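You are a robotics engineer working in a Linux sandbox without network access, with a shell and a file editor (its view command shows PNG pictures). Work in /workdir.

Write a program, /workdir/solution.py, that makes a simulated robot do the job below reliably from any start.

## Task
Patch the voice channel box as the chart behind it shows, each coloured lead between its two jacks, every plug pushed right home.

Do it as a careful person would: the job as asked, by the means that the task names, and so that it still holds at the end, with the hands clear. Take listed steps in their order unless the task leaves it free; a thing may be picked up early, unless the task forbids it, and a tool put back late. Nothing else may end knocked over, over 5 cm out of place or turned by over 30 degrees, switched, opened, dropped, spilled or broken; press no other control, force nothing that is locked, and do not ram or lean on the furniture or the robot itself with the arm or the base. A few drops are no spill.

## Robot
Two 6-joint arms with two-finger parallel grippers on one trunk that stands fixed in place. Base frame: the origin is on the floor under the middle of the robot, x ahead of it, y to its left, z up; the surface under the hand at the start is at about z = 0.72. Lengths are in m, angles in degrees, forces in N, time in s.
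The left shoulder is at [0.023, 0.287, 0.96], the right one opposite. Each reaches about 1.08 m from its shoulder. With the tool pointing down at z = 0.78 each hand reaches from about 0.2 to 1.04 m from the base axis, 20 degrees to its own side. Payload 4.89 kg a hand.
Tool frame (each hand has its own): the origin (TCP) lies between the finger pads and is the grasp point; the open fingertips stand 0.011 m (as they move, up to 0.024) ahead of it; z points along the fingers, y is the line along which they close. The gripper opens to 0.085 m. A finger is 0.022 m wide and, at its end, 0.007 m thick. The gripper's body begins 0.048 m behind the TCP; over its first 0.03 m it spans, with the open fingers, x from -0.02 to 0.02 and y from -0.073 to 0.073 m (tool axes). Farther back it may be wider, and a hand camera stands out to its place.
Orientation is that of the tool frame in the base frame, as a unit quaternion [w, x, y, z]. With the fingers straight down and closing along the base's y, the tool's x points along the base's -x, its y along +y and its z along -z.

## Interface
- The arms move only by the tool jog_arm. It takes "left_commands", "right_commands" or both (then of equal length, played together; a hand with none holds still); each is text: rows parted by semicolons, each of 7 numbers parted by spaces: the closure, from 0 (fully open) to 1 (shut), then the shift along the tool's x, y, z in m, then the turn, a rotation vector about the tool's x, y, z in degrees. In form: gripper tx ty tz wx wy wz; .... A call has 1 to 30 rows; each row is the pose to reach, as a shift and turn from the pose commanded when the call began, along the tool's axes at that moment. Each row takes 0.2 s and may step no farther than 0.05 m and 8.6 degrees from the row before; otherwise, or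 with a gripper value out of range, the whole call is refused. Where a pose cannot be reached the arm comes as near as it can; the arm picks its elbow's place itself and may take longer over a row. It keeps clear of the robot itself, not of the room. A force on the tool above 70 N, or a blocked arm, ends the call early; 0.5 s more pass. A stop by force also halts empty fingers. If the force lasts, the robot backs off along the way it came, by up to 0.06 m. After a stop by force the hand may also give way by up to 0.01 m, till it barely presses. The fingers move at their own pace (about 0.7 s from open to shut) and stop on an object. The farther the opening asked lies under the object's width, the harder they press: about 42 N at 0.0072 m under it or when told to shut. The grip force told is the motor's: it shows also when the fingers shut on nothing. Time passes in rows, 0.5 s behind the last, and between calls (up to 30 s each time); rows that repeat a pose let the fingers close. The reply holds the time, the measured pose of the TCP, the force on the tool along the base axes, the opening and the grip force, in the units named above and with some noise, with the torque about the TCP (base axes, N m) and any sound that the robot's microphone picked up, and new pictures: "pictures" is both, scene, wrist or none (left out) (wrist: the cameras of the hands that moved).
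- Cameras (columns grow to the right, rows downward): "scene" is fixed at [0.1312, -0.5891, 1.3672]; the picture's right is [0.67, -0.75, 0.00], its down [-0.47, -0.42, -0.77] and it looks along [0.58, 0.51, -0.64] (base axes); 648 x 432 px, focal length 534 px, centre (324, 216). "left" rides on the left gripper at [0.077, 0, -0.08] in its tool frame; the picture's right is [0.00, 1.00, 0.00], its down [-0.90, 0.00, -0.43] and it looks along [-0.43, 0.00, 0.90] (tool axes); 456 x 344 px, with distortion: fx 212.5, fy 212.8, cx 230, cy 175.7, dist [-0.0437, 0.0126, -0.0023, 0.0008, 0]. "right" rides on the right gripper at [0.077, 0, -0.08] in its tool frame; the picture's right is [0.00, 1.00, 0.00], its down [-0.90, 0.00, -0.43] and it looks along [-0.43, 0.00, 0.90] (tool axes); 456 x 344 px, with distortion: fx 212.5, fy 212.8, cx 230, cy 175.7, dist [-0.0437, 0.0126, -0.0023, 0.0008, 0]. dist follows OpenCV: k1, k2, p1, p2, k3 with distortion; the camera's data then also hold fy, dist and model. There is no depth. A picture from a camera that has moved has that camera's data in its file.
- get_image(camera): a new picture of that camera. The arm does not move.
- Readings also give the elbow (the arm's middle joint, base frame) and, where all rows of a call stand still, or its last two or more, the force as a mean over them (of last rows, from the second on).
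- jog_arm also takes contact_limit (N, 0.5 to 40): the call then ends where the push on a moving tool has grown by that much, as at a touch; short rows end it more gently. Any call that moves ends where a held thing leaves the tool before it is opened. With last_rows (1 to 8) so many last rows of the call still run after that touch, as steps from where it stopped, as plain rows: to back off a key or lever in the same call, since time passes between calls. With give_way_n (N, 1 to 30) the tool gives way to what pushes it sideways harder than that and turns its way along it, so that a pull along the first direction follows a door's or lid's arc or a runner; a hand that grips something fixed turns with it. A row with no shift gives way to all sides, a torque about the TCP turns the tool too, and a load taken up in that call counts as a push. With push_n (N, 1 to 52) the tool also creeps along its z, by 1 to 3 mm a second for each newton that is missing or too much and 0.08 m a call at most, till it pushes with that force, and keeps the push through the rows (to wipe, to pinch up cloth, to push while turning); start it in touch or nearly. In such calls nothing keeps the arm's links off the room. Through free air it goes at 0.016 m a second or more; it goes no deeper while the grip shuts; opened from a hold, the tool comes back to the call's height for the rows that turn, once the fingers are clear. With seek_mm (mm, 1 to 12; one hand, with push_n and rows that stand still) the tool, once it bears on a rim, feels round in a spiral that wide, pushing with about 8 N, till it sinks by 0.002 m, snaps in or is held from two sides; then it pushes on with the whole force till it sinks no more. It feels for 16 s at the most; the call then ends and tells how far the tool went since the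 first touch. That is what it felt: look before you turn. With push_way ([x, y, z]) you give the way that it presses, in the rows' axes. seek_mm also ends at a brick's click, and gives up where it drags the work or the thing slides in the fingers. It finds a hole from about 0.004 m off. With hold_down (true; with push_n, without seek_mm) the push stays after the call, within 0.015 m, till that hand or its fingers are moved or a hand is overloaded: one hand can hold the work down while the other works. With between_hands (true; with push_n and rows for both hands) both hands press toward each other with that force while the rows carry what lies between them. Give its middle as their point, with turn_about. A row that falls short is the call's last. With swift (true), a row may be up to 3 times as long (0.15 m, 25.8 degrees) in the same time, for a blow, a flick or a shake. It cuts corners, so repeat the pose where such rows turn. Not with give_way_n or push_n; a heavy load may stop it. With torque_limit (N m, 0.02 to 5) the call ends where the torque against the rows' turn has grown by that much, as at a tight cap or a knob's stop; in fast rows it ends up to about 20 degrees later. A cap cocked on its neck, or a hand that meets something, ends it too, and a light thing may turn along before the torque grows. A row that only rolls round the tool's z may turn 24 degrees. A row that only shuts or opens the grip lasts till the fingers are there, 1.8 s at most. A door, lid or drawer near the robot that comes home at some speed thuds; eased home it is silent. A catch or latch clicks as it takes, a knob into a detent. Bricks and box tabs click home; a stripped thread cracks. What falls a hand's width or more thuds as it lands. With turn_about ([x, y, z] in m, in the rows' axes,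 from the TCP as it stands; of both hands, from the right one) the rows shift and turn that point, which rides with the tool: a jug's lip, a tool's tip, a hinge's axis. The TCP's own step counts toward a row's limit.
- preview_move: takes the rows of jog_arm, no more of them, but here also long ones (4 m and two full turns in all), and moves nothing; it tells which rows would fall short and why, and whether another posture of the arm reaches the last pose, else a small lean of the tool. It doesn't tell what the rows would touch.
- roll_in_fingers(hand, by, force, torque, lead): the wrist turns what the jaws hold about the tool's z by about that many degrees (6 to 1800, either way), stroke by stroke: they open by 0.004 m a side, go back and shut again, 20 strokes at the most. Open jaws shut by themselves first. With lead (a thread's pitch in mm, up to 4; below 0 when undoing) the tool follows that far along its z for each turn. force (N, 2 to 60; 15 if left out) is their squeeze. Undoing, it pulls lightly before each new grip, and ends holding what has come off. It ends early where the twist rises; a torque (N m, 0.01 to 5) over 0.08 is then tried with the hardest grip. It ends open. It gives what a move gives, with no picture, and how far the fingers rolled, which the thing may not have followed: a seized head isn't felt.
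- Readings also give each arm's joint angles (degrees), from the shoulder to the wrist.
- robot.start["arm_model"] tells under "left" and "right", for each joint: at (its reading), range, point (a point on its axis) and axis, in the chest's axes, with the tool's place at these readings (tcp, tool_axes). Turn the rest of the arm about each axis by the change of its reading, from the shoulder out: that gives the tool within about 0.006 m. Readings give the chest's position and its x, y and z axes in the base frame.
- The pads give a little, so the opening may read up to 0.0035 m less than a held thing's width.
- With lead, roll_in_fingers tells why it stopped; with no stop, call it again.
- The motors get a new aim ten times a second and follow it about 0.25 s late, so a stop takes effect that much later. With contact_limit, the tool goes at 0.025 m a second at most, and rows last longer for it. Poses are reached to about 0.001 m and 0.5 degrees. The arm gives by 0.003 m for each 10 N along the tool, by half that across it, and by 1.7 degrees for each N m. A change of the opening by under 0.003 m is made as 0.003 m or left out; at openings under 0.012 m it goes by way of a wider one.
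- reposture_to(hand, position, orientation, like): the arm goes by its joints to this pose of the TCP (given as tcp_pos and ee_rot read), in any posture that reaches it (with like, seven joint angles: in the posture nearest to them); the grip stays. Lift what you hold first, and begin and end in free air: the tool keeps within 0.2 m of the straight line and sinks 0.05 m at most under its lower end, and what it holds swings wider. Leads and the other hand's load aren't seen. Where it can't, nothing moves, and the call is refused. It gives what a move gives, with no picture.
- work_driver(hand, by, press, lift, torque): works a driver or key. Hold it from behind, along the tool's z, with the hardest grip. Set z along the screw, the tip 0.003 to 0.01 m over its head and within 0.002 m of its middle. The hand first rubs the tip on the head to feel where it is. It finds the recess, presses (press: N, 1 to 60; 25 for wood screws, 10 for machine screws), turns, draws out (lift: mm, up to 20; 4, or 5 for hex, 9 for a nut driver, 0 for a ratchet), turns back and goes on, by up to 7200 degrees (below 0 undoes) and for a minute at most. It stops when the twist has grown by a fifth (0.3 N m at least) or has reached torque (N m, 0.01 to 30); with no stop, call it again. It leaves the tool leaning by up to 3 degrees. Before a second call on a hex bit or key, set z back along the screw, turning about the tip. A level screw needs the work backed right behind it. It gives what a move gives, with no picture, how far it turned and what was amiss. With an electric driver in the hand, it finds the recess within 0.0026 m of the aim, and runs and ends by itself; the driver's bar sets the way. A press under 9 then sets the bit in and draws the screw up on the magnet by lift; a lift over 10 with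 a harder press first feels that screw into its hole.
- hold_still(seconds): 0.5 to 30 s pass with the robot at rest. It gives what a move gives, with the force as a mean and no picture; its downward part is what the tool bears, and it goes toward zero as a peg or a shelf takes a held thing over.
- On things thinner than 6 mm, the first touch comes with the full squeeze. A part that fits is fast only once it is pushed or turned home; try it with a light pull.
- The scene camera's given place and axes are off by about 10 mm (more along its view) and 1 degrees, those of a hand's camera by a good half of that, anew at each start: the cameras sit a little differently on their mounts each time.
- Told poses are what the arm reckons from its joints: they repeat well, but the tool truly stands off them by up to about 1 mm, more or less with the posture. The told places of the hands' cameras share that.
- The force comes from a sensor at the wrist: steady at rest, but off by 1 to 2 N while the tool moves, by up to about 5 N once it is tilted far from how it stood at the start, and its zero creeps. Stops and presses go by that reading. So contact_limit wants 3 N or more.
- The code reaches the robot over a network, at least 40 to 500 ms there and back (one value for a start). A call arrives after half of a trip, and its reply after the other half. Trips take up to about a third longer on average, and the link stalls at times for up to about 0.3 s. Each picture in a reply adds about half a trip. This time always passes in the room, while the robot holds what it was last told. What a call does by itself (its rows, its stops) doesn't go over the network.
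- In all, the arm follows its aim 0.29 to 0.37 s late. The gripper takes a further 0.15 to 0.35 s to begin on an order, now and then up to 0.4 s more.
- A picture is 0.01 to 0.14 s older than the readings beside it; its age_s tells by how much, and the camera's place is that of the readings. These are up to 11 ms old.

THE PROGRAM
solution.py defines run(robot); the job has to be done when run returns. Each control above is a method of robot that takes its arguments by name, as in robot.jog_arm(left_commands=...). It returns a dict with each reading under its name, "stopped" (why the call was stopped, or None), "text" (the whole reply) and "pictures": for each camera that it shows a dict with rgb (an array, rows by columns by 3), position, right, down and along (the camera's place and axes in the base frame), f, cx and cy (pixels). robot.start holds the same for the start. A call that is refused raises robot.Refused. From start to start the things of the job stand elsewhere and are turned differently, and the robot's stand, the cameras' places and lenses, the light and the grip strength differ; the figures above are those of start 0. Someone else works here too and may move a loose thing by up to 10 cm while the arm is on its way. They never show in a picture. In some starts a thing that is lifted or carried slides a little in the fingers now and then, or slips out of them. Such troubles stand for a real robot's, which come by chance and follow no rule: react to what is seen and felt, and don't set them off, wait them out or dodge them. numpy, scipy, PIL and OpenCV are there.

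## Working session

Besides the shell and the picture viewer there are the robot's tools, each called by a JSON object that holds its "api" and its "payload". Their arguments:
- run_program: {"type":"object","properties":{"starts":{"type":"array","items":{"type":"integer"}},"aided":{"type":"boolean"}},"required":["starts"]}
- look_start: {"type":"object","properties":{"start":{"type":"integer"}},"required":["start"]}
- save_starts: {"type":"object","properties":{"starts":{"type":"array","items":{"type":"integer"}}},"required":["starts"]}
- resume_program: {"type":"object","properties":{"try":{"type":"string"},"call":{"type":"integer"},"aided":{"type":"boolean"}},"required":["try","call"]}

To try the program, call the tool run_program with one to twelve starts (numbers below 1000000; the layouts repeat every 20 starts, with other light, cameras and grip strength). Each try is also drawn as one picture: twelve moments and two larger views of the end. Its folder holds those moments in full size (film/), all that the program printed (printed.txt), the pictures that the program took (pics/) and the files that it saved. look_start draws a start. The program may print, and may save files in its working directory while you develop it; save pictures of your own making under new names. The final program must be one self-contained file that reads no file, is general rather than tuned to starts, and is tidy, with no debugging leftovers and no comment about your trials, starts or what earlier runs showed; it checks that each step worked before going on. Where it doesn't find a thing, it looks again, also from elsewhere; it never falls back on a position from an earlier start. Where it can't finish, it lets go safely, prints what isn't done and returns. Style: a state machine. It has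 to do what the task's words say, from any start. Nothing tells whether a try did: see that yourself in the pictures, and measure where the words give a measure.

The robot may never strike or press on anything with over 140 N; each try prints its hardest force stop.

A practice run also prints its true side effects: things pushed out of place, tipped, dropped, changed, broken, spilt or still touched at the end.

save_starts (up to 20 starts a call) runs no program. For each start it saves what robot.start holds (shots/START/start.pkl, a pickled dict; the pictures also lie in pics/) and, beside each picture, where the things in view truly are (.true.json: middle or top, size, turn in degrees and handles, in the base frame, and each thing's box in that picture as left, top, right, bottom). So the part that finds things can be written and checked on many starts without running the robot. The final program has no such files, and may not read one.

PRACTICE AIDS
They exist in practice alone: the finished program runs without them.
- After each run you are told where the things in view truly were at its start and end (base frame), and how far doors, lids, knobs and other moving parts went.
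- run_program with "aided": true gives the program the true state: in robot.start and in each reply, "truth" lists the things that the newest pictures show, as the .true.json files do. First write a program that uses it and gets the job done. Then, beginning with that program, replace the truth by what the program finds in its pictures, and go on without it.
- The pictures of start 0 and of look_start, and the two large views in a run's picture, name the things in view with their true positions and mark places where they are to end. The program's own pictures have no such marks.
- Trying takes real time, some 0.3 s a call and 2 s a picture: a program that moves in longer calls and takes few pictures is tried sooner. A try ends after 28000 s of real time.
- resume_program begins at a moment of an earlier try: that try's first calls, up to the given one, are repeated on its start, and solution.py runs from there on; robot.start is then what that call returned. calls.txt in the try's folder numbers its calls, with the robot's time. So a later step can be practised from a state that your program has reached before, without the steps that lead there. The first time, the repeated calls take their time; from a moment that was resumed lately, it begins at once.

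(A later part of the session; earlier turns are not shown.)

```bash
cd /workdir/dev; cat src/10_head.py src/50_room.py src/60_arm.py
```

```text
"""Patches the voice channel box as its chart shows.

The hand cameras are calibrated on the box's panel, the wiring is read from the chart, and the
leads are patched one by one.  A plug is taken from the table with the hand slanted along it, so
that a quarter turn of the wrist points the pin down with the hand in front of the jack.  A plug
that cannot be taken like that is first carried to a free spot in front of the box.
"""
import itertools
from collections import Counter
from dataclasses import dataclass, replace

import cv2
import numpy as np
from scipy import ndimage
from scipy.optimize import least_squares, minimize
from scipy.spatial.distance import cdist
from scipy.spatial.transform import Rotation

HANDS = ("left", "right")
SIDE = {"left": 1.0, "right": -1.0}
UP = np.array([0.0, 0.0, 1.0])
TABLE_Z = 0.72
CLUTTER_HEIGHT = 0.11

# The left arm (the right one is its mirror image) and the hand, in the tool frame.
SHOULDER_PLACE = np.array([0.06, 0.42, 0.96])
UPPER_ARM, FOREARM = 0.425, 0.392
WRIST_OFFSET, WRIST_LINK, HAND_LENGTH = 0.1333, 0.0997, 0.242
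MOST_WRIST_FOLD = 47.0
CAMERA_PLACE = np.array([0.077, 0.0, -0.08])
CAMERA_LOOK = np.array([-0.43, 0.0, 0.903])
CAMERA_TILT = 25.5
PAD_HALF_WIDTH = 0.011
PAD_END = 0.0235
FULL_OPENING = 0.085
GRASP_OPENING = 0.025
RELEASE_OPENING = 0.021
PARKING_PLACE = np.array([0.39, 0.56, 1.10])
ARMS_APART = 0.03

# The box and its panel: u runs to the right, v toward the front edge.
PANEL_HEIGHT = 0.046
BOX_HALF = np.array([0.140, 0.070])
MODULE_WIDTH = 0.041
MODULE_HALF_LENGTH = 0.066
RING_RADIUS = 0.0096
ROW_V = {"OUT": -0.002, "IN": 0.040}
MODULES = ("MIC PRE", "GATE", "DE-ESS", "COMP", "EQ", "REC")
MODULE_RGB = np.array([(1.55, 0.60, 0.55), (0.78, 0.78, 0.78), (0.45, 0.98, 0.62),
                       (0.50, 0.80, 1.30), (1.50, 1.15, 0.45), (1.00, 0.75, 1.20)])
RING_RGB = {"OUT": np.full(3, 2.0), "IN": np.full(3, 0.4)}
JACKS = [("OUT", column) for column in range(5)] + [("IN", column) for column in range(1, 6)]

# The chart: a leaning sheet with an enlarged drawing of the panel.
CHART_SLOPE = 62.0
CHART_SCALE = 1.178
CHART_DRAWING_UP = 0.179
CHART_HALF_WIDTH = 0.21
CHART_LENGTH = 0.30

# A plug, measured along its axis from the barrel's middle toward the tip.
COLOURS = ("red", "yellow", "white", "blue")
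PLUG_RADIUS = 0.0065
BARREL_HALF = 0.013
SHOULDER = 0.019
TIP = 0.049
TAIL = -0.024

TETHER = 0.23
HANG_HEIGHT = 1.14
PIN = TIP - SHOULDER
LIFT_OVER_JACK = PIN + 0.005
LIFT_OVER_CORDS = PIN + 0.075
STANDING = 0.008
EASY_PUSH, HARD_PUSH = 16.0, 25.0
TWIST = 140.0
MOST_TRIES = 18


def unit(vector):
    vector = np.asarray(vector, float)
    return vector / np.linalg.norm(vector, axis=-1, keepdims=True)


def heading(degrees):
    """Level unit vector, turned from straight ahead to the left."""
    angle = np.radians(degrees)
    return np.array([np.cos(angle), np.sin(angle), 0.0])


def bearing(vector):
    return float(np.degrees(np.arctan2(vector[1], vector[0])))


def wrapped(degrees):
    return (degrees + 180.0) % 360.0 - 180.0


def bell(value, width):
    return np.exp(-0.5 * (value / width) ** 2)


def flat_distance(a, b):
    return np.linalg.norm((np.asarray(a) - np.asarray(b))[..., :2], axis=-1)


def best_of(options):
    return max(options, key=lambda option: option[0])[1]


def segment_distance(points, start, end):
    run = end - start
    share = np.clip((points - start) @ run / max(run @ run, 1e-12), 0.0, 1.0)
    return np.linalg.norm(points - start - share[..., None] * run, axis=-1)


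# ---------------------------------------------------------------- the arms' shape and the room

def tool_axes(yaw, pitch):
    ahead, lean = heading(yaw), np.radians(pitch)
    return np.stack([-ahead * np.cos(lean) - UP * np.sin(lean), heading(yaw + 90),
                     ahead * np.sin(lean) - UP * np.cos(lean)], 1)


@dataclass
class Pose:
    """A place of the TCP.  The hand faces yaw, away from its camera, and leans that way by pitch."""
    place: np.ndarray
    yaw: float
    pitch: float

    def axes(self):
        return tool_axes(self.yaw, self.pitch)

    def shifted(self, shift):
        return Pose(self.place + shift, self.yaw, self.pitch)

    def backed(self, distance):
        return self.shifted(-distance * self.axes()[:, 2])

    def raised_to(self, height):
        return self.shifted(UP * max(height - self.place[2], 0.0))

    def towards(self, other, share):
        return Pose(self.place + share * (other.place - self.place), self.yaw + share * (other.yaw - self.yaw),
                    self.pitch + share * (other.pitch - self.pitch))

    def steps_to(self, other, step, turn):
        return max(np.linalg.norm(other.place - self.place) / step,
                   np.hypot(other.yaw - self.yaw, other.pitch - self.pitch) / turn)

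    def to_tool(self, plug):
        return Plug(plug.colour, (plug.middle - self.place) @ self.axes(), plug.way @ self.axes(), plug.score)


def pose_with(local, place, yaw, pitch):
    """The pose that brings a point of the tool frame to this place."""
    return Pose(place - tool_axes(yaw, pitch) @ local, yaw, pitch)


def camera_pose(target, distance, yaw, tilt):
    """The pose whose camera looks at target, tilted from straight down toward yaw."""
    return pose_with(CAMERA_PLACE + CAMERA_LOOK * distance, target, yaw, tilt - CAMERA_TILT)


def arm_joints(hand, pose):
    """The arm's joints from the wrist to the elbow, and how many degrees the tightest has to spare."""
    side, tool = SIDE[hand], pose.axes()[:, 2]
    shoulder = SHOULDER_PLACE * [1.0, side, 1.0]
    wrist = pose.place - HAND_LENGTH * tool
    offset = np.degrees(np.arcsin(min(WRIST_OFFSET / flat_distance(wrist, shoulder), 1)))
    turn = bearing(wrist - shoulder) + side * offset
    ahead, across = heading(turn), heading(turn + 90)
    link = unit(np.cross(tool, across))
    knuckle = wrist - WRIST_LINK * link
    forearm_end = knuckle + side * WRIST_OFFSET * across
    out, up = (forearm_end - shoulder) @ ahead, forearm_end[2] - shoulder[2]
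    bend = np.arccos(np.clip((out ** 2 + up ** 2 - UPPER_ARM ** 2 - FOREARM ** 2) / (2 * UPPER_ARM * FOREARM), -1, 1))
    lift = np.arctan2(out, up) - np.arctan2(FOREARM * np.sin(bend), UPPER_ARM + FOREARM * np.cos(bend))
    elbow = shoulder + UPPER_ARM * (ahead * np.sin(lift) + UP * np.cos(lift))
    facing = -pose.axes()[:, 0]
    roll = np.degrees(np.arctan2(np.cross(facing, link) @ tool, facing @ link))
    roll = pose.yaw - turn + wrapped(roll - pose.yaw + turn)
    fold = np.degrees(np.arcsin(side * tool @ across))
    spare = min(np.degrees(bend) - 20, 160 - np.degrees(bend), 170 - abs(roll), 90 - abs(np.degrees(lift)),
                MOST_WRIST_FOLD - fold, fold + 65)
    return np.array([wrist, knuckle, forearm_end, elbow]), spare


def within_reach(hand, pose):
    """A pose, drawn toward the arm's shoulder as far as its reach demands."""
    inward = unit((SHOULDER_PLACE * [1.0, SIDE[hand], 1.0] - pose.place) * [1, 1, 0])
    nearer = (pose.shifted(inward * distance) for distance in np.arange(0.0, 0.13, 0.01))
    return next((near for near in nearer if arm_joints(hand, near)[1] > 2), pose)


def hand_balls(opening):
    """Balls (x, y, z, radius) that fill the gripper and its camera, in the tool frame."""
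    half = opening / 2
    finger = [(0.006, half + 0.003, z, 0.005) for z in (0.018, 0.009, 0.0, -0.009)]
    finger += [(0.008, half + 0.005, -0.020, 0.012), (0.006, half + 0.017, -0.033, 0.015),
               (0.004, 0.036 + 0.45 * half, -0.050, 0.017), (0.002, 0.043 + 0.3 * half, -0.068, 0.019)]
    balls = [(x * a, y * b, z, radius) for x, y, z, radius in finger for a in (-1, 1) for b in (-1, 1)]
    balls += [(0.0, y, -0.072, 0.024) for y in (-0.018, 0.018)]
    balls += [(0.0, 0.0, z, 0.042) for z in (-0.11, -0.14, -0.17, -0.20)]
    return np.array(balls + [(0.08, 0.0, -0.095, 0.028), (0.05, 0.0, -0.115, 0.025), (-0.036, 0.0, -0.10, 0.026)])


def arm_balls(hand, pose, opening):
    """Balls that fill an arm, as centres and radii, and the degrees that its joints have to spare."""
    joints, spare = arm_joints(hand, pose)
    links = np.concatenate([np.linspace(a, b, 4) for a, b in zip(joints, joints[1:])])
    balls = hand_balls(opening)
    return (np.r_[pose.place + balls[:, :3] @ pose.axes().T, links],
            np.r_[balls[:, 3], np.full(len(links), 0.062)], spare)


def other_hand(hand):
    return HANDS[hand == HANDS[0]]


def parking_pose(hand):
    return Pose(PARKING_PLACE * [1.0, SIDE[hand], 1.0], 0.0, 0.0)


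PARKED = {hand: arm_balls(hand, parking_pose(hand), FULL_OPENING) for hand in HANDS}


def block_distance(local, half):
    outside = np.abs(local) - half
    return np.linalg.norm(np.maximum(outside, 0), axis=-1) + np.minimum(outside.max(-1), 0)


class Room:
    """What is known of the table: the box, the chart, the seated plugs and where the top is bare."""
    STEP = 0.004
    CELLS = np.stack(np.meshgrid(np.arange(0.33, 1.0, STEP), np.arange(-0.66, 0.66, STEP), [TABLE_Z],
                                 indexing="ij"), -1)[:, :, 0]

    def __init__(self):
        self.box = None
        self.chart = None
        self.seated = {}
        self.failed_poses = []
        self.covered = np.zeros(self.CELLS.shape[:2], bool)
        self.to_clutter = np.ones(self.covered.shape)
        self.to_anything = np.ones(self.covered.shape)

    def map_table(self, views, colour=None):
        """Takes over what the pictures show of the table; a lead of this colour counts as gone."""
        seen, bare = np.zeros((2,) + self.covered.shape, bool)
        for view in views:
            rgb = view.sample(cv2.GaussianBlur(view.balanced(), (0, 0), 0.8), self.CELLS)
            top = rgb.max(-1)
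            clear = ndimage.binary_erosion(view.sees(self.CELLS) & (top > 0.3), iterations=2)
            seen |= clear
            bare |= clear & (top - rgb.min(-1) < 0.12 * top + 0.05) & (top > 0.42) & (top < 1.35)
            if colour is not None:
                own = view.sample(view.likeness(colour), self.CELLS) > 0.4
                bare |= ndimage.binary_dilation(own & ~ndimage.binary_opening(own, iterations=3), iterations=2)
        self.covered[seen] = ~bare[seen]
        solid = ndimage.binary_opening(self.covered, np.ones((7, 7))) & ~self.in_lane(self.CELLS, 0.0)
        self.to_clutter = ndimage.distance_transform_edt(~solid, self.STEP) if solid.any() else np.ones(solid.shape)
        self.to_anything = ndimage.distance_transform_edt(~self.covered, self.STEP)

    def on_map(self, field, points):
        cells = (points[..., :2] - self.CELLS[0, 0, :2]) / self.STEP
        return ndimage.map_coordinates(field, np.moveaxis(cells, -1, 0), order=1, mode="nearest")

    def failures_near(self, pose):
        """About how often the hand has tried this pose in vain."""
        return sum(bell(pose.steps_to(failed, 0.008, 10.0), 1.0) for failed in self.failed_poses)

    def in_lane(self, points, margin):
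        """Whether points lie in the strip of table that leads up to the chart."""
        return np.abs(points[..., 1] - (self.chart or self.box).middle[1]) < CHART_HALF_WIDTH + margin

    def to_box(self, points, swell=0.0):
        """Distance from the box; swell widens it and raises its top."""
        local = (points - self.box.middle + UP * PANEL_HEIGHT) @ np.r_[self.box.axes(), [UP]].T
        return block_distance(local, np.r_[BOX_HALF + swell / 3, PANEL_HEIGHT + swell])

    def to_chart(self, points):
        across, down = self.chart.axes()
        face = np.cross(down, across)
        centre = self.chart.middle + down * (CHART_DRAWING_UP - CHART_LENGTH / 2) - face * 0.03
        return block_distance((points - centre) @ np.array([across, down, face]).T,
                              np.array([CHART_HALF_WIDTH, CHART_LENGTH / 2, 0.03]))

    def distance(self, points, passing, but):
        """Distance from all that stands on the table; a passing hand keeps off the patched cords too."""
        gaps = [np.hypot(self.on_map(self.to_clutter, points), np.maximum(points[:, 2] - TABLE_Z - CLUTTER_HEIGHT, 0))]
        if self.box is not None:
            gaps.append(self.to_box(points, 0.17 if passing and self.seated else 0.0))
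        if self.chart is not None:
            gaps.append(self.to_chart(points))
        for jack in set(self.seated) - {but}:
            foot = self.box.jack(jack)
            gaps.append(segment_distance(points, foot, foot + UP * (SHOULDER + BARREL_HALF)) - PLUG_RADIUS)
            gaps.append(segment_distance(points, foot, foot + UP * 0.06) - 0.002)
        return np.min(gaps, 0)

    def clearance(self, hand, pose, opening, passing=False, other=None, but=None):
        """How far an arm stays off the room and the other arm (parked, unless given); negative if out of reach."""
        centres, radii, spare = arm_balls(hand, pose, opening)
        gaps = self.distance(centres, passing, but) - radii
        gaps = np.where(radii > 0.018, np.minimum(gaps, centres[:, 2] - TABLE_Z - radii), gaps)
        other_centres, other_radii, _ = (arm_balls(other.hand, other.pose, other.opening) if other
                                         else PARKED[other_hand(hand)])
        gaps = np.minimum(gaps, (cdist(centres, other_centres) - other_radii).min(1) - radii - ARMS_APART)
        return float(gaps.min() if spare >= 0 else min(gaps.min(), 0.002 * spare - 0.005))


# ---------------------------------------------------------------- moving an arm

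class Arm:
    """One arm with its latest readings, its camera's mount and the pose that it was last told."""

    def __init__(self, robot, hand):
        self.robot = robot
        self.hand = hand
        self.mount = np.zeros(6)
        self.closure = 0.0
        self.heard = ""
        self.caught = False
        self.unloaded = 0.0
        self.pose = Pose(np.zeros(3), 0.0, 0.0)
        self.take(robot.start)
        self.told_place, self.told_turn = self.pose.place, self.turn

    def take(self, reply):
        w, x, y, z = reply[f"{self.hand}_ee_rot"]
        self.turn = Rotation.from_quat([x, y, z, w])
        axes = self.turn.as_matrix()
        yaw = self.pose.yaw + wrapped(bearing(axes[:, 1]) - 90 - self.pose.yaw)
        pitch = np.degrees(np.arctan2(-axes[2, 0], -axes[2, 2]))
        self.pose = Pose(np.array(reply[f"{self.hand}_tcp_pos"], float), yaw, pitch)
        self.opening = reply[f"{self.hand}_opening"]
        self.force = np.linalg.norm(reply[f"{self.hand}_force"])
        self.upthrust = reply.get(f"{self.hand}_mean force", reply[f"{self.hand}_force"])[2]
        self.stopped = reply["stopped"]
        self.heard += str(reply.get("heard", ""))

    def jog(self, places, turns, **options):
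        """Sends poses as rows, which count from the told pose; tells whether the last one was reached."""
        back = self.told_turn.inv()
        rows = np.c_[np.full(len(places), self.closure), back.apply(places - self.told_place),
                     (back * turns).as_rotvec(degrees=True)]
        text = ";".join(" ".join(f"{value:.5f}" for value in row) for row in rows)
        try:
            reply = self.robot.jog_arm(**{f"{self.hand}_commands": text}, **options)
        except self.robot.Refused:
            return False
        self.take(reply)
        run, miss = places[-1] - self.told_place, self.pose.place - places[-1]
        turn_miss = (turns[-1].inv() * self.turn).as_rotvec()
        close = np.linalg.norm(miss) < 0.006 and np.linalg.norm(turn_miss) < 0.05
        if "row's line" in (self.stopped or "") and np.linalg.norm(rows[-1, 4:]) < 1:
            self.told_place, self.told_turn = places[-1] + run * (miss @ run) / max(run @ run, 1e-12), turns[-1]
        elif self.stopped or ("out of reach" in reply["text"] and not close):
            self.told_place, self.told_turn = self.pose.place, self.turn
        else:
            trust = np.interp(np.linalg.norm(run), [0.0, 0.2], [0.15, 0.6]) * (self.force < 8)
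            self.told_place = places[-1] + trust * miss
            self.told_turn = turns[-1] * Rotation.from_rotvec(trust * turn_miss)
        return close and not self.stopped

    def stand(self, count):
        self.jog(np.tile(self.told_place, (count, 1)), Rotation.concatenate([self.told_turn] * count))

    def move(self, goal, step=0.03, turn=5.0, **options):
        """Goes straight to a pose, gently at both ends; tells whether it got there."""
        start = Pose(self.told_place, self.pose.yaw, self.pose.pitch)
        lean = (Rotation.from_matrix(start.axes()).inv() * self.told_turn).as_rotvec(degrees=True)
        count = int(start.steps_to(goal, step, turn) + np.linalg.norm(lean) / turn) + 1
        shares = np.arange(1, count + 1) / count
        if "contact_limit" not in options and count <= 28:
            shares = shares ** 2 * (3 - 2 * shares)
        calls = max((count + 27) // 28, int(abs(goal.pitch - start.pitch) / 50) + 1)
        for part in np.array_split(shares, calls):
            part = np.r_[part, part[-1], part[-1]]
            poses = [start.towards(goal, share) for share in part]
            turns = (Rotation.from_matrix([pose.axes() for pose in poses])
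                     * Rotation.from_rotvec(np.outer(1 - part, lean), degrees=True))
            if not self.jog(np.array([pose.place for pose in poses]), turns, **options):
                return False
        return True

    def feel(self, goal, limit, step=0.005):
        """Goes slowly to a pose, but no farther than a push of limit newtons."""
        return self.move(goal, step=step, turn=3.0, contact_limit=limit)

    def feel_along(self, poses, limit):
        return all(self.feel(pose, limit) for pose in poses)

    def leave(self, ways):
        """Goes off by the first of these ways on which no cord holds the hand back; later rounds pull harder."""
        start = self.pose
        for limit, way in itertools.product((4, 4, 6, 9), ways):
            passed = list(itertools.takewhile(lambda pose: self.feel(pose, limit), way))
            if len(passed) == len(way):
                self.caught = False
                return
            self.caught |= bool(self.stopped)
            for pose in passed[::-1] or [start]:
                self.move(pose, 0.01)

    def tare(self):
        self.unloaded = self.upthrust

    def pressing(self):
        return self.upthrust - self.unloaded

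    def grip(self, opening):
        self.closure = float(np.clip(1 - opening / FULL_OPENING, 0.0, 1.0))
        self.stand(3)

    def holds_plug(self):
        return self.closure == 1.0 and abs(self.opening - 2 * PLUG_RADIUS) < 0.0018

    def holds_something(self):
        return self.closure == 1.0 and self.opening > 0.0015

    def view(self):
        return View(self.robot.get_image(camera=self.hand)["pictures"][self.hand], self.mount)
```

```bash
cd /workdir/dev; cat src/70_plans.py; cat devtail.py; cat n.sh; cat ed.py
```

```text
# ---------------------------------------------------------------- planning

@dataclass
class Grasp:
    """A way to take a plug; a direct one lets it go on into a jack."""
    hand: str
    plug: Plug
    pose: Pose
    along: float
    direct: bool
    merit: float

    def lookout(self):
        return self.pose.backed(0.06).shifted(UP * 0.02)

    def fitted_to(self, plug):
        """The same grasp on a better measure of its plug."""
        yaw = self.pose.yaw + wrapped(bearing(plug.way) - bearing(self.plug.way))
        pitch = self.pose.pitch - self.direct * (plug.rise() - self.plug.rise())
        return replace(self, plug=plug, pose=grasp_pose(plug, yaw, pitch).shifted(plug.way * self.along))


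def own_yaw(hand, yaw):
    """The yaw among its full turns that lies in the range of this arm's wrist."""
    return wrapped(yaw + 30 * SIDE[hand]) - 30 * SIDE[hand]


def grasp_pose(plug, yaw, pitch):
    """The pose whose pads reach well under the plug's axis and end short of its shoulder."""
    along = plug.way @ tool_axes(yaw, pitch)
    along = along * np.sign(along[0])
    low_side = -1.0 if along[2] > -1e-6 else 1.0
    corner = np.array([low_side * PAD_HALF_WIDTH, 0.0, PAD_END])
    middle = (corner - 0.005 * np.array([-along[2], 0.0, along[0]])
              - low_side * along * max(2 * PAD_HALF_WIDTH * along[0] - BARREL_HALF, 0.002))
    return pose_with(middle, plug.middle, yaw, pitch)


def grasps(room, plug, hands, direct, neighbours=()):
    """The ways to take a plug that the arms can reach: by its barrel, or failing that by its cone or its pin."""
    tail = bearing(-plug.way)
    if direct:
        options = [(tail, -slant - plug.rise(), 0.0, abs(slant - 45) / 30) for slant in (45, 40, 35)]
    else:
        options = [(tail + flip, pitch, along, abs(pitch) / 100 + flip / 2000 + 0.5 * (along != 0))
                   for flip in (0, 180) for pitch in (0, -15, 15, -30, 30) for along in (0.0, -0.024, 0.034)]
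    for hand, (yaw, pitch, along, cost) in itertools.product(hands, options):
        pose = grasp_pose(plug, own_yaw(hand, yaw), pitch).shifted(plug.way * along)
        grasp = Grasp(hand, plug, pose, along, direct, 0.0)
        gap = min(room.clearance(hand, at, GRASP_OPENING)
                  for at in (pose.shifted(UP * 0.006 * (not direct)), grasp.lookout()))
        wrist = pose.backed(HAND_LENGTH).place
        tall_things_near = wrist[0] > room.box.middle[0] - 0.1 and not room.in_lane(wrist, 0.04)
        if gap > (0.008 if direct else 0.0) and not (tall_things_near and abs(pitch) > 20):
            grasp.merit = (direct + 30 * min(gap, 0.025) - cost + 0.1 * SIDE[hand] * np.tanh(wrist[1] / 0.15)
                           - 0.2 * abs(plug.middle[1] - room.box.middle[1]) - 0.6 * room.failures_near(pose)
                           - 1.8 * max((under_fingers(pose, other) for other in neighbours), default=0.0))
            yield grasp


def under_fingers(pose, plug):
    """How squarely the opened fingers would come down on this plug, from 0 to 1."""
    tips = pose.place + np.array([(x, y * (GRASP_OPENING / 2 + 0.003), PAD_END - 0.005)
                                  for x in (-0.008, 0.008) for y in (-1, 1)]) @ pose.axes().T
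    gap = min(segment_distance(tips, plug.point(-BARREL_HALF), plug.point(SHOULDER)).min() - PLUG_RADIUS,
              segment_distance(tips, plug.point(TAIL), plug.point(TIP)).min() - 0.003)
    return np.interp(gap, [0.0, 0.0045], [1.0, 0.0])


def best_grasp(room, plugs, hands):
    found = [grasp for plug in plugs for direct in (True, False)
             for grasp in grasps(room, plug, hands, direct, [other for other in plugs if other is not plug])]
    return max(found, key=lambda grasp: grasp.merit, default=None)


def side_lookouts(room, grasp):
    """Poses that show a plug from both sides of the hand's way to it."""
    for side in (-1, 1):
        poses = [grasp.lookout().shifted(heading(grasp.pose.yaw + 90) * side * 0.07 + UP * height)
                 for height in (0.03, 0.06, 0.10)]
        yield from [pose for pose in poses if room.clearance(grasp.hand, pose, FULL_OPENING) > 0.025][:1]


def squarely_held(colour):
    """A plug in the tool frame, as a faultless direct grasp holds it."""
    plug = Plug(colour, np.zeros(3), heading(180))
    return grasp_pose(plug, 0.0, -45.0).to_tool(plug)


def upright_pose(held, place, yaw):
    """The pose that holds a plug pin down with its shoulder at this place."""
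    return pose_with(held.point(SHOULDER), place, yaw, np.degrees(np.arctan2(held.way[0], held.way[2])))


def way_out(seat):
    """The poses by which the hand leaves a plug that is home, with the fingers trailing over the cords."""
    away = -heading(seat.yaw)
    return [seat.backed(0.03), seat.shifted(away * 0.11 + UP * 0.045), seat.shifted(away * 0.19 + UP * 0.10)]


def ways_out(room, hand, seat):
    """The usual way from a plug, two that draw a finger out of a loop, and one that sheds a cord from the hand."""
    others = [[seat.backed(0.12), seat.backed(0.22)],
              [seat.backed(0.08).shifted(UP * 0.05), seat.backed(0.14).shifted(UP * 0.12)],
              [Pose(seat.place - heading(seat.yaw) * back + UP * rise, seat.yaw, pitch)
               for back, rise, pitch in ((0.09, 0.03, 0), (0.17, 0.0, -15), (0.25, 0.02, -15))]]
    return [way_out(seat)] + [[seat.backed(0.03)] + way for way in others
                              if all(room.clearance(hand, pose, RELEASE_OPENING) > 0 for pose in way)]


def ways_up(room, hand, pose):
    """Ways by which the open hand leaves the table for a place beyond the reach of a loop that hangs from the box."""
    front, side, back = -heading(room.box.yaw), heading(room.box.yaw + 90), -pose.axes()[:, 2]
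    off_box = front * max(0.15 - room.to_box(pose.backed(0.03).place), 0.0)
    legs = [(back * 0.03, off_box + UP * 0.05), (back * 0.09, off_box)]
    legs += [((way + UP) * 0.02, way * 0.09) for way in (front, side, -side)]
    ways = []
    for first, second in legs:
        upright = within_reach(hand, Pose(pose.place + first + second, pose.yaw, 0.0))
        ways.append([pose.shifted(first), upright, within_reach(hand, upright.raised_to(0.98))])
    return sorted(ways, key=lambda way: room.clearance(hand, way[1], GRASP_OPENING) < 0.005)


def seats(room, hand, held, jack):
    """Poses with the plug home in its jack, each with a merit for keeping off the other plugs."""
    for turn in range(-45, 46, 5):
        pose = upright_pose(held, room.box.jack(jack), room.box.yaw + turn)
        way = [pose, pose.shifted(UP * PIN / 2), pose.shifted(UP * LIFT_OVER_CORDS)] + way_out(pose)
        gap = min(room.clearance(hand, at, RELEASE_OPENING, but=jack) for at in way)
        yield 400 * min(gap, 0.005) - abs(turn) / 100 - 0.6 * room.failures_near(pose), pose


def sweeps(room, hand, skim, jack, turn):
    """Four strokes of the pin along the panel, away from its jack and as long as there is room."""
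    spot = room.box.jack(jack)
    for way in map(heading, room.box.yaw + turn + np.arange(0, 360, 90)):
        def free(length):
            uv = room.box.axes() @ (spot + way * length - room.box.middle)
            return (np.all(np.abs(uv) < BOX_HALF - 0.003)
                    and all(flat_distance(spot + way * length, room.box.jack(other)) > 0.017 for other in room.seated)
                    and room.clearance(hand, skim.shifted(way * length), 2 * PLUG_RADIUS) > 0.001)

        yield skim.shifted(way * max(itertools.takewhile(free, np.arange(0.004, 0.045, 0.002)), default=0.0))


def resting_places(room, colour, jack):
    """Places for a plug within its cord's reach of a jack, each with a merit for being bare and easy to grasp."""
    anchor = room.box.jack(jack)
    for turn in range(-66, 67, 6):
        way = heading(room.box.yaw + 180 + turn)
        plug = Plug(colour, anchor + way * TETHER + UP * (TABLE_Z + PLUG_RADIUS - anchor[2]), way)
        free = room.on_map(room.to_anything, plug.point(np.linspace(-0.05, TIP, 8))).min()
        off_plugs = min([segment_distance(room.box.jack(other), anchor, anchor + way * TETHER)
                         for other in room.seated if other != jack] + [0.03])
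        dragged = Plug(colour, plug.point(-0.02), way)
        direct = max((grasp.merit for grasp in grasps(room, dragged, HANDS, True)), default=0.0)
        yield 30 * min(free, 0.04) + 20 * off_plugs + direct - abs(turn) / 200, plug


def taut_line(room, hand, held, jack, lying):
    """Two poses on a steep line from a seated plug toward the lying pose, the second beyond its cord's reach."""
    top = room.box.jack(jack) + UP * (SHOULDER - TAIL)
    way = unit(unit((lying.place - top) * [1, 1, 0]) + UP * 1.7)
    for lean in (50, 35, 20, 0):
        poses = [pose_with(held.point(TAIL), top + way * length, lying.yaw, -lean * np.sign(held.way[0]))
                 for length in (0.17, 0.33)]
        if all(room.clearance(hand, pose, GRASP_OPENING) > 0.02 for pose in poses):
            break
    return poses


def seat_and_rest(room, hand, held, jack):
    """A seat for a lead's first plug and a place for the other one, to which the cord runs well aside of the pin."""
    pairs = itertools.product(seats(room, hand, held, jack), resting_places(room, held.colour, jack))
    return best_of((seat_merit + rest_merit + min(abs(wrapped(bearing(-rest.way) - seat.yaw)), 70) / 25, (seat, rest))
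                   for (seat_merit, seat), (rest_merit, rest) in pairs)


class MouthSearch:
    """The odds of where a jack's mouth lies from where the pin is expected, learnt from light touches.

    A plug turns in the fingers far more easily than it moves across them, so most of the doubt
    lies ahead of the hand and behind it.  A touch near the mouth sinks into its bevel.
    """
    AHEAD, ASIDE, LEVEL = np.meshgrid(np.arange(-0.009, 0.0101, 0.0005), np.arange(-0.003, 0.0031, 0.0005),
                                      np.arange(-0.006, 0.0061, 0.0005), indexing="ij")

    def __init__(self):
        self.odds = ((4 * bell(self.AHEAD - 0.0005, 0.001) + bell(self.AHEAD - 0.0005, 0.0045))
                     * (bell(self.ASIDE, 0.0007) + 0.03) * (bell(self.LEVEL, 0.0012) + 0.05))

    def best(self):
        chance = ndimage.gaussian_filter(self.odds.sum(2), 1.6)
        at = np.unravel_index(np.argmax(chance), chance.shape) + (0,)
        return self.AHEAD[at], self.ASIDE[at]

    def missed(self, ahead, aside, sunk):
        off = np.hypot(self.AHEAD - ahead, self.ASIDE - aside)
        bevel = np.interp(off, [0.001, 0.002, 0.003, 0.004], [0.003, 0.002, 0.0006, 0.0])
        self.odds *= (bell(sunk - self.LEVEL - bevel, 0.0008) + 0.02) * np.interp(off, [0.0008, 0.002], [0.05, 1.0])
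        self.odds = ndimage.gaussian_filter1d(self.odds, 1.0, axis=0) / self.odds.sum()


def route(room, arm, goal, other):
    """The lowest way over the table that keeps an arm clear, as a list of poses, and by how much it does."""
    def gap(pose):
        return room.clearance(arm.hand, pose, arm.opening, True, other)

    ends = [(pose.place, gap(pose) - 0.002) for pose in (arm.pose, goal)]

    def margin(pose):
        return gap(pose) - min([0.028] + [least + 0.15 * np.linalg.norm(pose.place - end) for end, least in ends])

    options = []
    for upright, height in itertools.product((False, True), (0.0, 0.90, 0.96, 1.02, 1.08)):
        high = [pose.raised_to(height) for pose in (arm.pose, goal)]
        poses = [arm.pose] + [Pose(pose.place, pose.yaw, 10.0) if upright else pose for pose in high] + [goal]
        least = min(margin(a.towards(b, share)) for a, b in zip(poses, poses[1:])
                    for share in np.linspace(0, 1, 2 + int(a.steps_to(b, 0.03, 10))))
        options.append((least, [b for a, b in zip(poses, poses[1:]) if a.steps_to(b, 0.001, 0.2) > 1]))
        if least >= 0:
            break
    return max(options, key=lambda option: option[0])


def patching_order(wiring):
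    """The colours in an order that leaves the way to each OUT jack free of a plug in front of it."""
    def blocked(order):
        return sum(wiring[early][1][1] == wiring[late][0][1] for early, late in itertools.combinations(order, 2))

    from_the_right = sorted(wiring, key=lambda colour: -sum(column for _, column in wiring[colour]))
    return list(min(itertools.permutations(from_the_right), key=blocked))




# ======== development wrapper
import pickle, time, traceback, os
np.set_printoptions(precision=4, suppress=True, linewidth=200)
DEV = dict(scene=False, stop_after=None, peek=('push', 'back_out', 'put_down'))
class Rec:
    def __init__(s, robot):
        s.r = robot; s.start = robot.start; s.Refused = robot.Refused; s.log = []; s.clock = 0; s.n = 0; s.tag = ''; s.notes = open('notes.txt', 'w'); s.job = None
    def say(s, *a):
        print(f'[{s.n} {s.clock:.0f}s]', *a, file=s.notes, flush=True)
    def jog_arm(s, **k):
        try: rep = s.r.jog_arm(**k)
        except s.Refused as e: s.say('  !! refused', e); raise
        s.n += 1; s.clock = rep['clock']
        h = 'left' if 'left_commands' in k else 'right'
        s.log.append((s.n, s.tag, h, {a: b for a, b in rep.items() if a != 'text'}))
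        if 'left_commands' in k and 'right_commands' in k and 'right hand' in (rep['stopped'] or ''): h = 'right'
        for a in rep:
            if 'out of reach' in a: s.say('  !! reach', s.tag, a[:6], rep[a])
        for x in HANDS:
            if rep[x + '_joint angles'][5] > 140: s.say('  !! fold', s.tag, x, rep[x + '_joint angles'])
        if (rep['stopped'] or rep.get('heard')) and not (s.tag in ('take', 'stage', 'enter') and k.get('contact_limit') in (4, 9) and 'as much' in (rep['stopped'] or '') and not rep.get('heard')):
            s.say('  !', s.tag, h, rep[h + '_tcp_pos'], 'F', rep[h + '_force'], 'open', rep[h + '_opening'], 'lim', k.get('contact_limit'), rep.get('heard', ''), (rep['stopped'] or '').replace('the force on the tool changed by as much as was asked', 'contact').split('; the commanded')[0])
        return rep
    def get_image(s, **k):
        rep = s.r.get_image(**k); s.n += 1
        j = s.job
        s.log.append((s.n, s.tag, k['camera'], {**{a: b for a, b in rep.items() if a != 'text'}, 'ctx': dict(
            colour=j.colour, jack=j.jack, holder=j.arm and j.arm.hand, held=j.held and (j.held.middle.copy(), j.held.way.copy()), seated=dict(j.room.seated), home=set(j.home), seat=j.seat and (j.seat.place, j.seat.yaw, j.seat.pitch), last_seen=dict(j.last_seen), covered=np.packbits(j.room.covered),
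            box=j.room.box and (j.room.box.middle, j.room.box.yaw), chart=j.room.chart and (j.room.chart.middle, j.room.chart.yaw),
            arms={h: (a.pose.place, a.pose.yaw, a.pose.pitch, a.mount, a.opening) for h, a in j.arms.items()})}))
        return rep
    def __getattr__(s, name):
        return getattr(s.r, name)
def _wrap(name, rec, fmt):
    f = globals()[name]
    def g(*a, **k):
        r = f(*a, **k); rec.say('   ', name, fmt(r, *a)); return r
    globals()[name] = g
def _pl(p): return f'({p.middle[0]:.3f},{p.middle[1]:.3f},{p.middle[2]:.3f} b{bearing(p.way):.0f} e{np.degrees(np.arcsin(p.way[2])):.0f} s{p.score:.2f})'
def _true(rec, job):
    r = ([{}] + [e[3] for e in rec.log if 'truth' in e[3]])[-1]
    T = [t for t in r.get('truth', []) if t['name'] == f'{job.colour} jumper plug']
    if not T or job.jack is None or job.arm is None: return ''
    j = job.room.box.jack(job.jack); t = min(T, key=lambda t: np.linalg.norm(t['centre'] - j)); d = (t['centre'] - j) * 1e3
    return f"true {d @ heading(job.arm.pose.yaw):.1f} {d @ heading(job.arm.pose.yaw + 90):.1f} {d[2]:.1f} tilt {t['tilt']} pitch {job.arm.pose.pitch:.0f}"
def _near(rec, p):
    r = [e[3] for e in rec.log if 'truth' in e[3]]
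    T = [t for t in r[-1]['truth'] if t['name'] == f'{p.colour} jumper plug'] if r else []
    if not T: return ''
    c = p.point(0.0135); t = min(T, key=lambda t: np.linalg.norm(t['centre'] - c)); d = (t['centre'] - c) * 1e3; side = unit(np.cross(UP, p.way))
    return f"err along {d @ p.way:.1f} side {d @ side:.1f} up {d @ np.cross(p.way, side):.1f} rise {t['tilt'] - 90 - p.rise():.0f}"
def run(robot):
    rec = Rec(robot); job = Job(rec); rec.job = job
    _wrap('best_grasp', rec, lambda g, room, plugs, *a: ' '.join(map(_pl, plugs)) + ' -> ' + (g and f'{g.hand} {_pl(g.plug)} pitch {g.pose.pitch:.0f} yaw {g.pose.yaw:.0f} direct {g.direct} merit {g.merit:.2f}' or 'None'))
    _wrap('seat_and_rest', rec, lambda r, room, *a: f'turn {r[0].yaw - room.box.yaw:.0f} rest {_pl(r[1])} rel {wrapped(bearing(-r[1].way) - r[0].yaw):.0f}')
    _wrap('measure_plug', rec, lambda p, v, *a: f'{len(v)} {_pl(p)} ' + _near(rec, p))
    _wrap('find_plugs', rec, lambda r, v, c, *a: c + ' ' + ' '.join(map(_pl, r)))
    _wrap('find_box', rec, lambda p, v, near=None: f'{rec.tag} ' + (f'{p.gap_to(near) * 1e3:.1f}' if p and near else str(p and 'ok')))
    _wrap('cord_cover', rec, lambda p, v, c, *a: f'{c} {p:.3f}')
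    _p = Job.press; steps = []
    def press(self, d):
        _p(self, d); steps.append(f"{self.depth() * 1e3:.0f}:{self.arm.pressing():.0f}{'S' if 'snap' in self.arm.heard else ''}")
    Job.press = press
    _wrap('standing_score', rec, lambda p, v, c, *a: f'{c} {p:.2f}')
    _r = route
    def route_(*a):
        r = _r(*a)
        if r[0] < -0.005: rec.say('    tight route', rec.tag, round(r[0], 3))
        return r
    globals()['route'] = route_
    _m = MouthSearch.missed
    def missed(self, *a):
        rec.say('    missed', np.round(np.array(a) * 1e3, 1), _true(rec, job)); _m(self, *a)
    MouthSearch.missed = missed
    globals().get('dev_setup', lambda *a: None)(rec, job)
    counts = Counter(); last = ''
    try:
        state = globals().get('dev_first', lambda j: j.find_box)(job)
        while state is not None:
            rec.tag = state.__name__; counts[rec.tag] += 1
            if rec.tag in DEV['peek'] and job.arm: job.arm.view()
            if rec.tag == 'choose' and DEV.get('side', False) and last == 'release' and job.anchor():
                tag = rec.tag; rec.tag = 'side'; a = job.arm; b = job.room.box
                a.closure = 0.0; job.travel(a, camera_pose(b.point([0.04, 0.0]) + UP * 0.07, 0.27, b.yaw - 65 * SIDE[a.hand], 66)); a.view(); rec.tag = tag
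            last = rec.tag
            if rec.tag not in ('choose', 'check_box', 'aim', 'take', 'withdraw'): rec.say(rec.tag, job.colour, job.jack, _true(rec, job) if rec.tag in ('enter', 'push', 'release', 'regrip', 'grip_standing', 'back_out', 'unplug') else '')
            state = state()
            if steps: rec.say('    steps', *steps, '->', state.__name__); steps.clear()
            if DEV['stop_after'] and counts[DEV['stop_after'][0]] >= DEV['stop_after'][1]: break
    except Exception:
        traceback.print_exc(file=rec.notes); print(traceback.format_exc()[-600:])
    finally:
        Z = {}
        for e in rec.log:
            for c in COLOURS:
                T = [t for t in e[3].get('truth', []) if t['name'] == c + ' jumper plug']
                if len(T) == 2: Z[c] = [round((t['centre'][2] - 0.772) * 1e3) for t in T]
        if Z: print('proud', *[f'{c[0]}{z}' for c, z in Z.items() if any(z)], end=' ')
        rec.notes.close()
        print('home', len(job.home), 't', round(rec.clock), *[f'{k} {v}' for k, v in counts.items() if k in ('locate', 'stage', 'put_down', 'back_out', 'regrip', 'reach_in', 'unplug', 'measure_box', 'sweep', 'twist')])
        for e in rec.log:
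            for p in e[3].get('pictures', {}).values(): p.pop('rgb', None) if DEV.get('light') else None
        pickle.dump((robot.start, rec.log), open('log.pkl', 'wb'))
#!/bin/bash
# n.sh run [start]: compact notes
for f in /workdir/runs/$(printf %03d $((10#$1)))_start${2:-*}/notes.txt; do echo "== $f" | sed 's/.*runs.//'; grep -v -E "find_plugs|best_grasp|measure_plug|seat_and_rest|find_box|calibrate|read_chart|survey|standing_score" $f | sed -E "s/ [0-9]+s\]/]/; s/\('(I|O)[A-Z]*', ([0-9])\)/\1\2/; s/stopped in row ([0-9]+) \([a-z]+ hand\):/r\1/; s/ open 0.0/ o/; s/ +/ /g" | cut -c1-150; done
def sub(f,*pairs):
    s=open(f).read()
    for a,b in pairs:
        if isinstance(a,tuple):
            i=s.index(a[0]); j=s.index(a[1],i); s=s[:i]+b+s[j:]
        else:
            assert s.count(a)==1,(f,a,s.count(a)); s=s.replace(a,b)
    open(f,'w').write(s)
```

```bash
cd /workdir/dev; ls ../runs | tail -30; for s in 302 217 301 316; do f=$(ls -d ../runs/05[34]_start$s); echo == $f; grep -E "cord_cover|twist|make_way" $f/notes.txt | sed -E "s/ [0-9]+s\]/]/; s/ +/ /g" | awk '{printf "%s | ", $0} /twist/{print ""}' | sed 's/cord_cover //g; s/\[[0-9]*\] //g' | cut -c1-420; done
```

```text
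048_start119
048_start16
049_start104
050_start104
051_start104
052_start104
053_start204
053_start209
053_start210
053_start211
053_start212
053_start213
053_start214
053_start215
053_start216
053_start217
053_start218
053_start219
054_start300
054_start301
054_start302
054_start303
054_start304
054_start305
054_start306
054_start307
054_start308
054_start310
054_start316
054_start317
== ../runs/054_start302
blue 0.425 | white 0.020 | yellow 0.000 | white 0.020 | blue 0.000 | yellow 0.000 | white 0.020 | blue 0.000 | blue 0.000 | white 0.020 | yellow 0.000 | red 0.000 | blue 0.031 | white 0.020 | yellow 0.000 | red 0.000 | make_way red ('IN', 2)  | twist blue ('IN', 5)  | 
blue 0.171 | white 0.020 | yellow 0.000 | red 0.000 | blue 0.114 | white 0.020 | yellow 0.000 | red 0.000 | make_way red ('IN', 2)  | twist blue ('IN', 5)  | 
blue 0.088 | white 0.020 | yellow 0.000 | red 0.000 | blue 0.062 | white 0.020 | yellow 0.000 | red 0.000 | make_way red ('IN', 2)  | twist blue ('IN', 5)  | 
blue 0.119 | white 0.020 | yellow 0.000 | red 0.000 | blue 0.166 | white 0.020 | yellow 0.000 | red 0.000 | make_way red ('IN', 2)  | twist blue ('IN', 5)  | 
blue 0.140 | white 0.020 | yellow 0.000 | red 0.000 | blue 0.150 | white 0.020 | yellow 0.000 | red 0.000 | make_way red ('IN', 2)  | twist blue ('IN', 5)  | 
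blue 0.119 | white 0.020 | yellow 0.000 | red 0.000 | blue 0.073 | white 0.020 | yellow 0.000 | red 0.000 | blue 0.114 | white 0.020 | yellow 0.000 | red 0.000 | make_way red ('IN', 2)  | twist white ('IN', 3)  | 
blue 0.041 | white 0.020 | yellow 0.000 | red 0.000 | 
== ../runs/053_start217
blue 0.000 | white 0.020 | yellow 0.000 | red 0.000 | blue 0.000 | white 0.020 | yellow 0.000 | red 0.000 | make_way red ('OUT', 0)  | twist white ('IN', 3)  | 
blue 0.000 | white 0.020 | yellow 0.000 | red 0.000 | 
== ../runs/054_start301
yellow 0.000 | blue 0.171 | white 0.020 | yellow 0.000 | blue 0.000 | white 0.020 | make_way yellow ('IN', 4)  | twist white ('IN', 3)  | 
yellow 0.000 | blue 0.114 | white 0.020 | 
== ../runs/054_start316
blue 0.404 | white 0.020 | blue 0.404 | white 0.020 | make_way white ('IN', 3)  | twist blue ('IN', 5)  | 
blue 0.311 | white 0.020 | white 0.020 | blue 0.000 | yellow 0.000 | 
```

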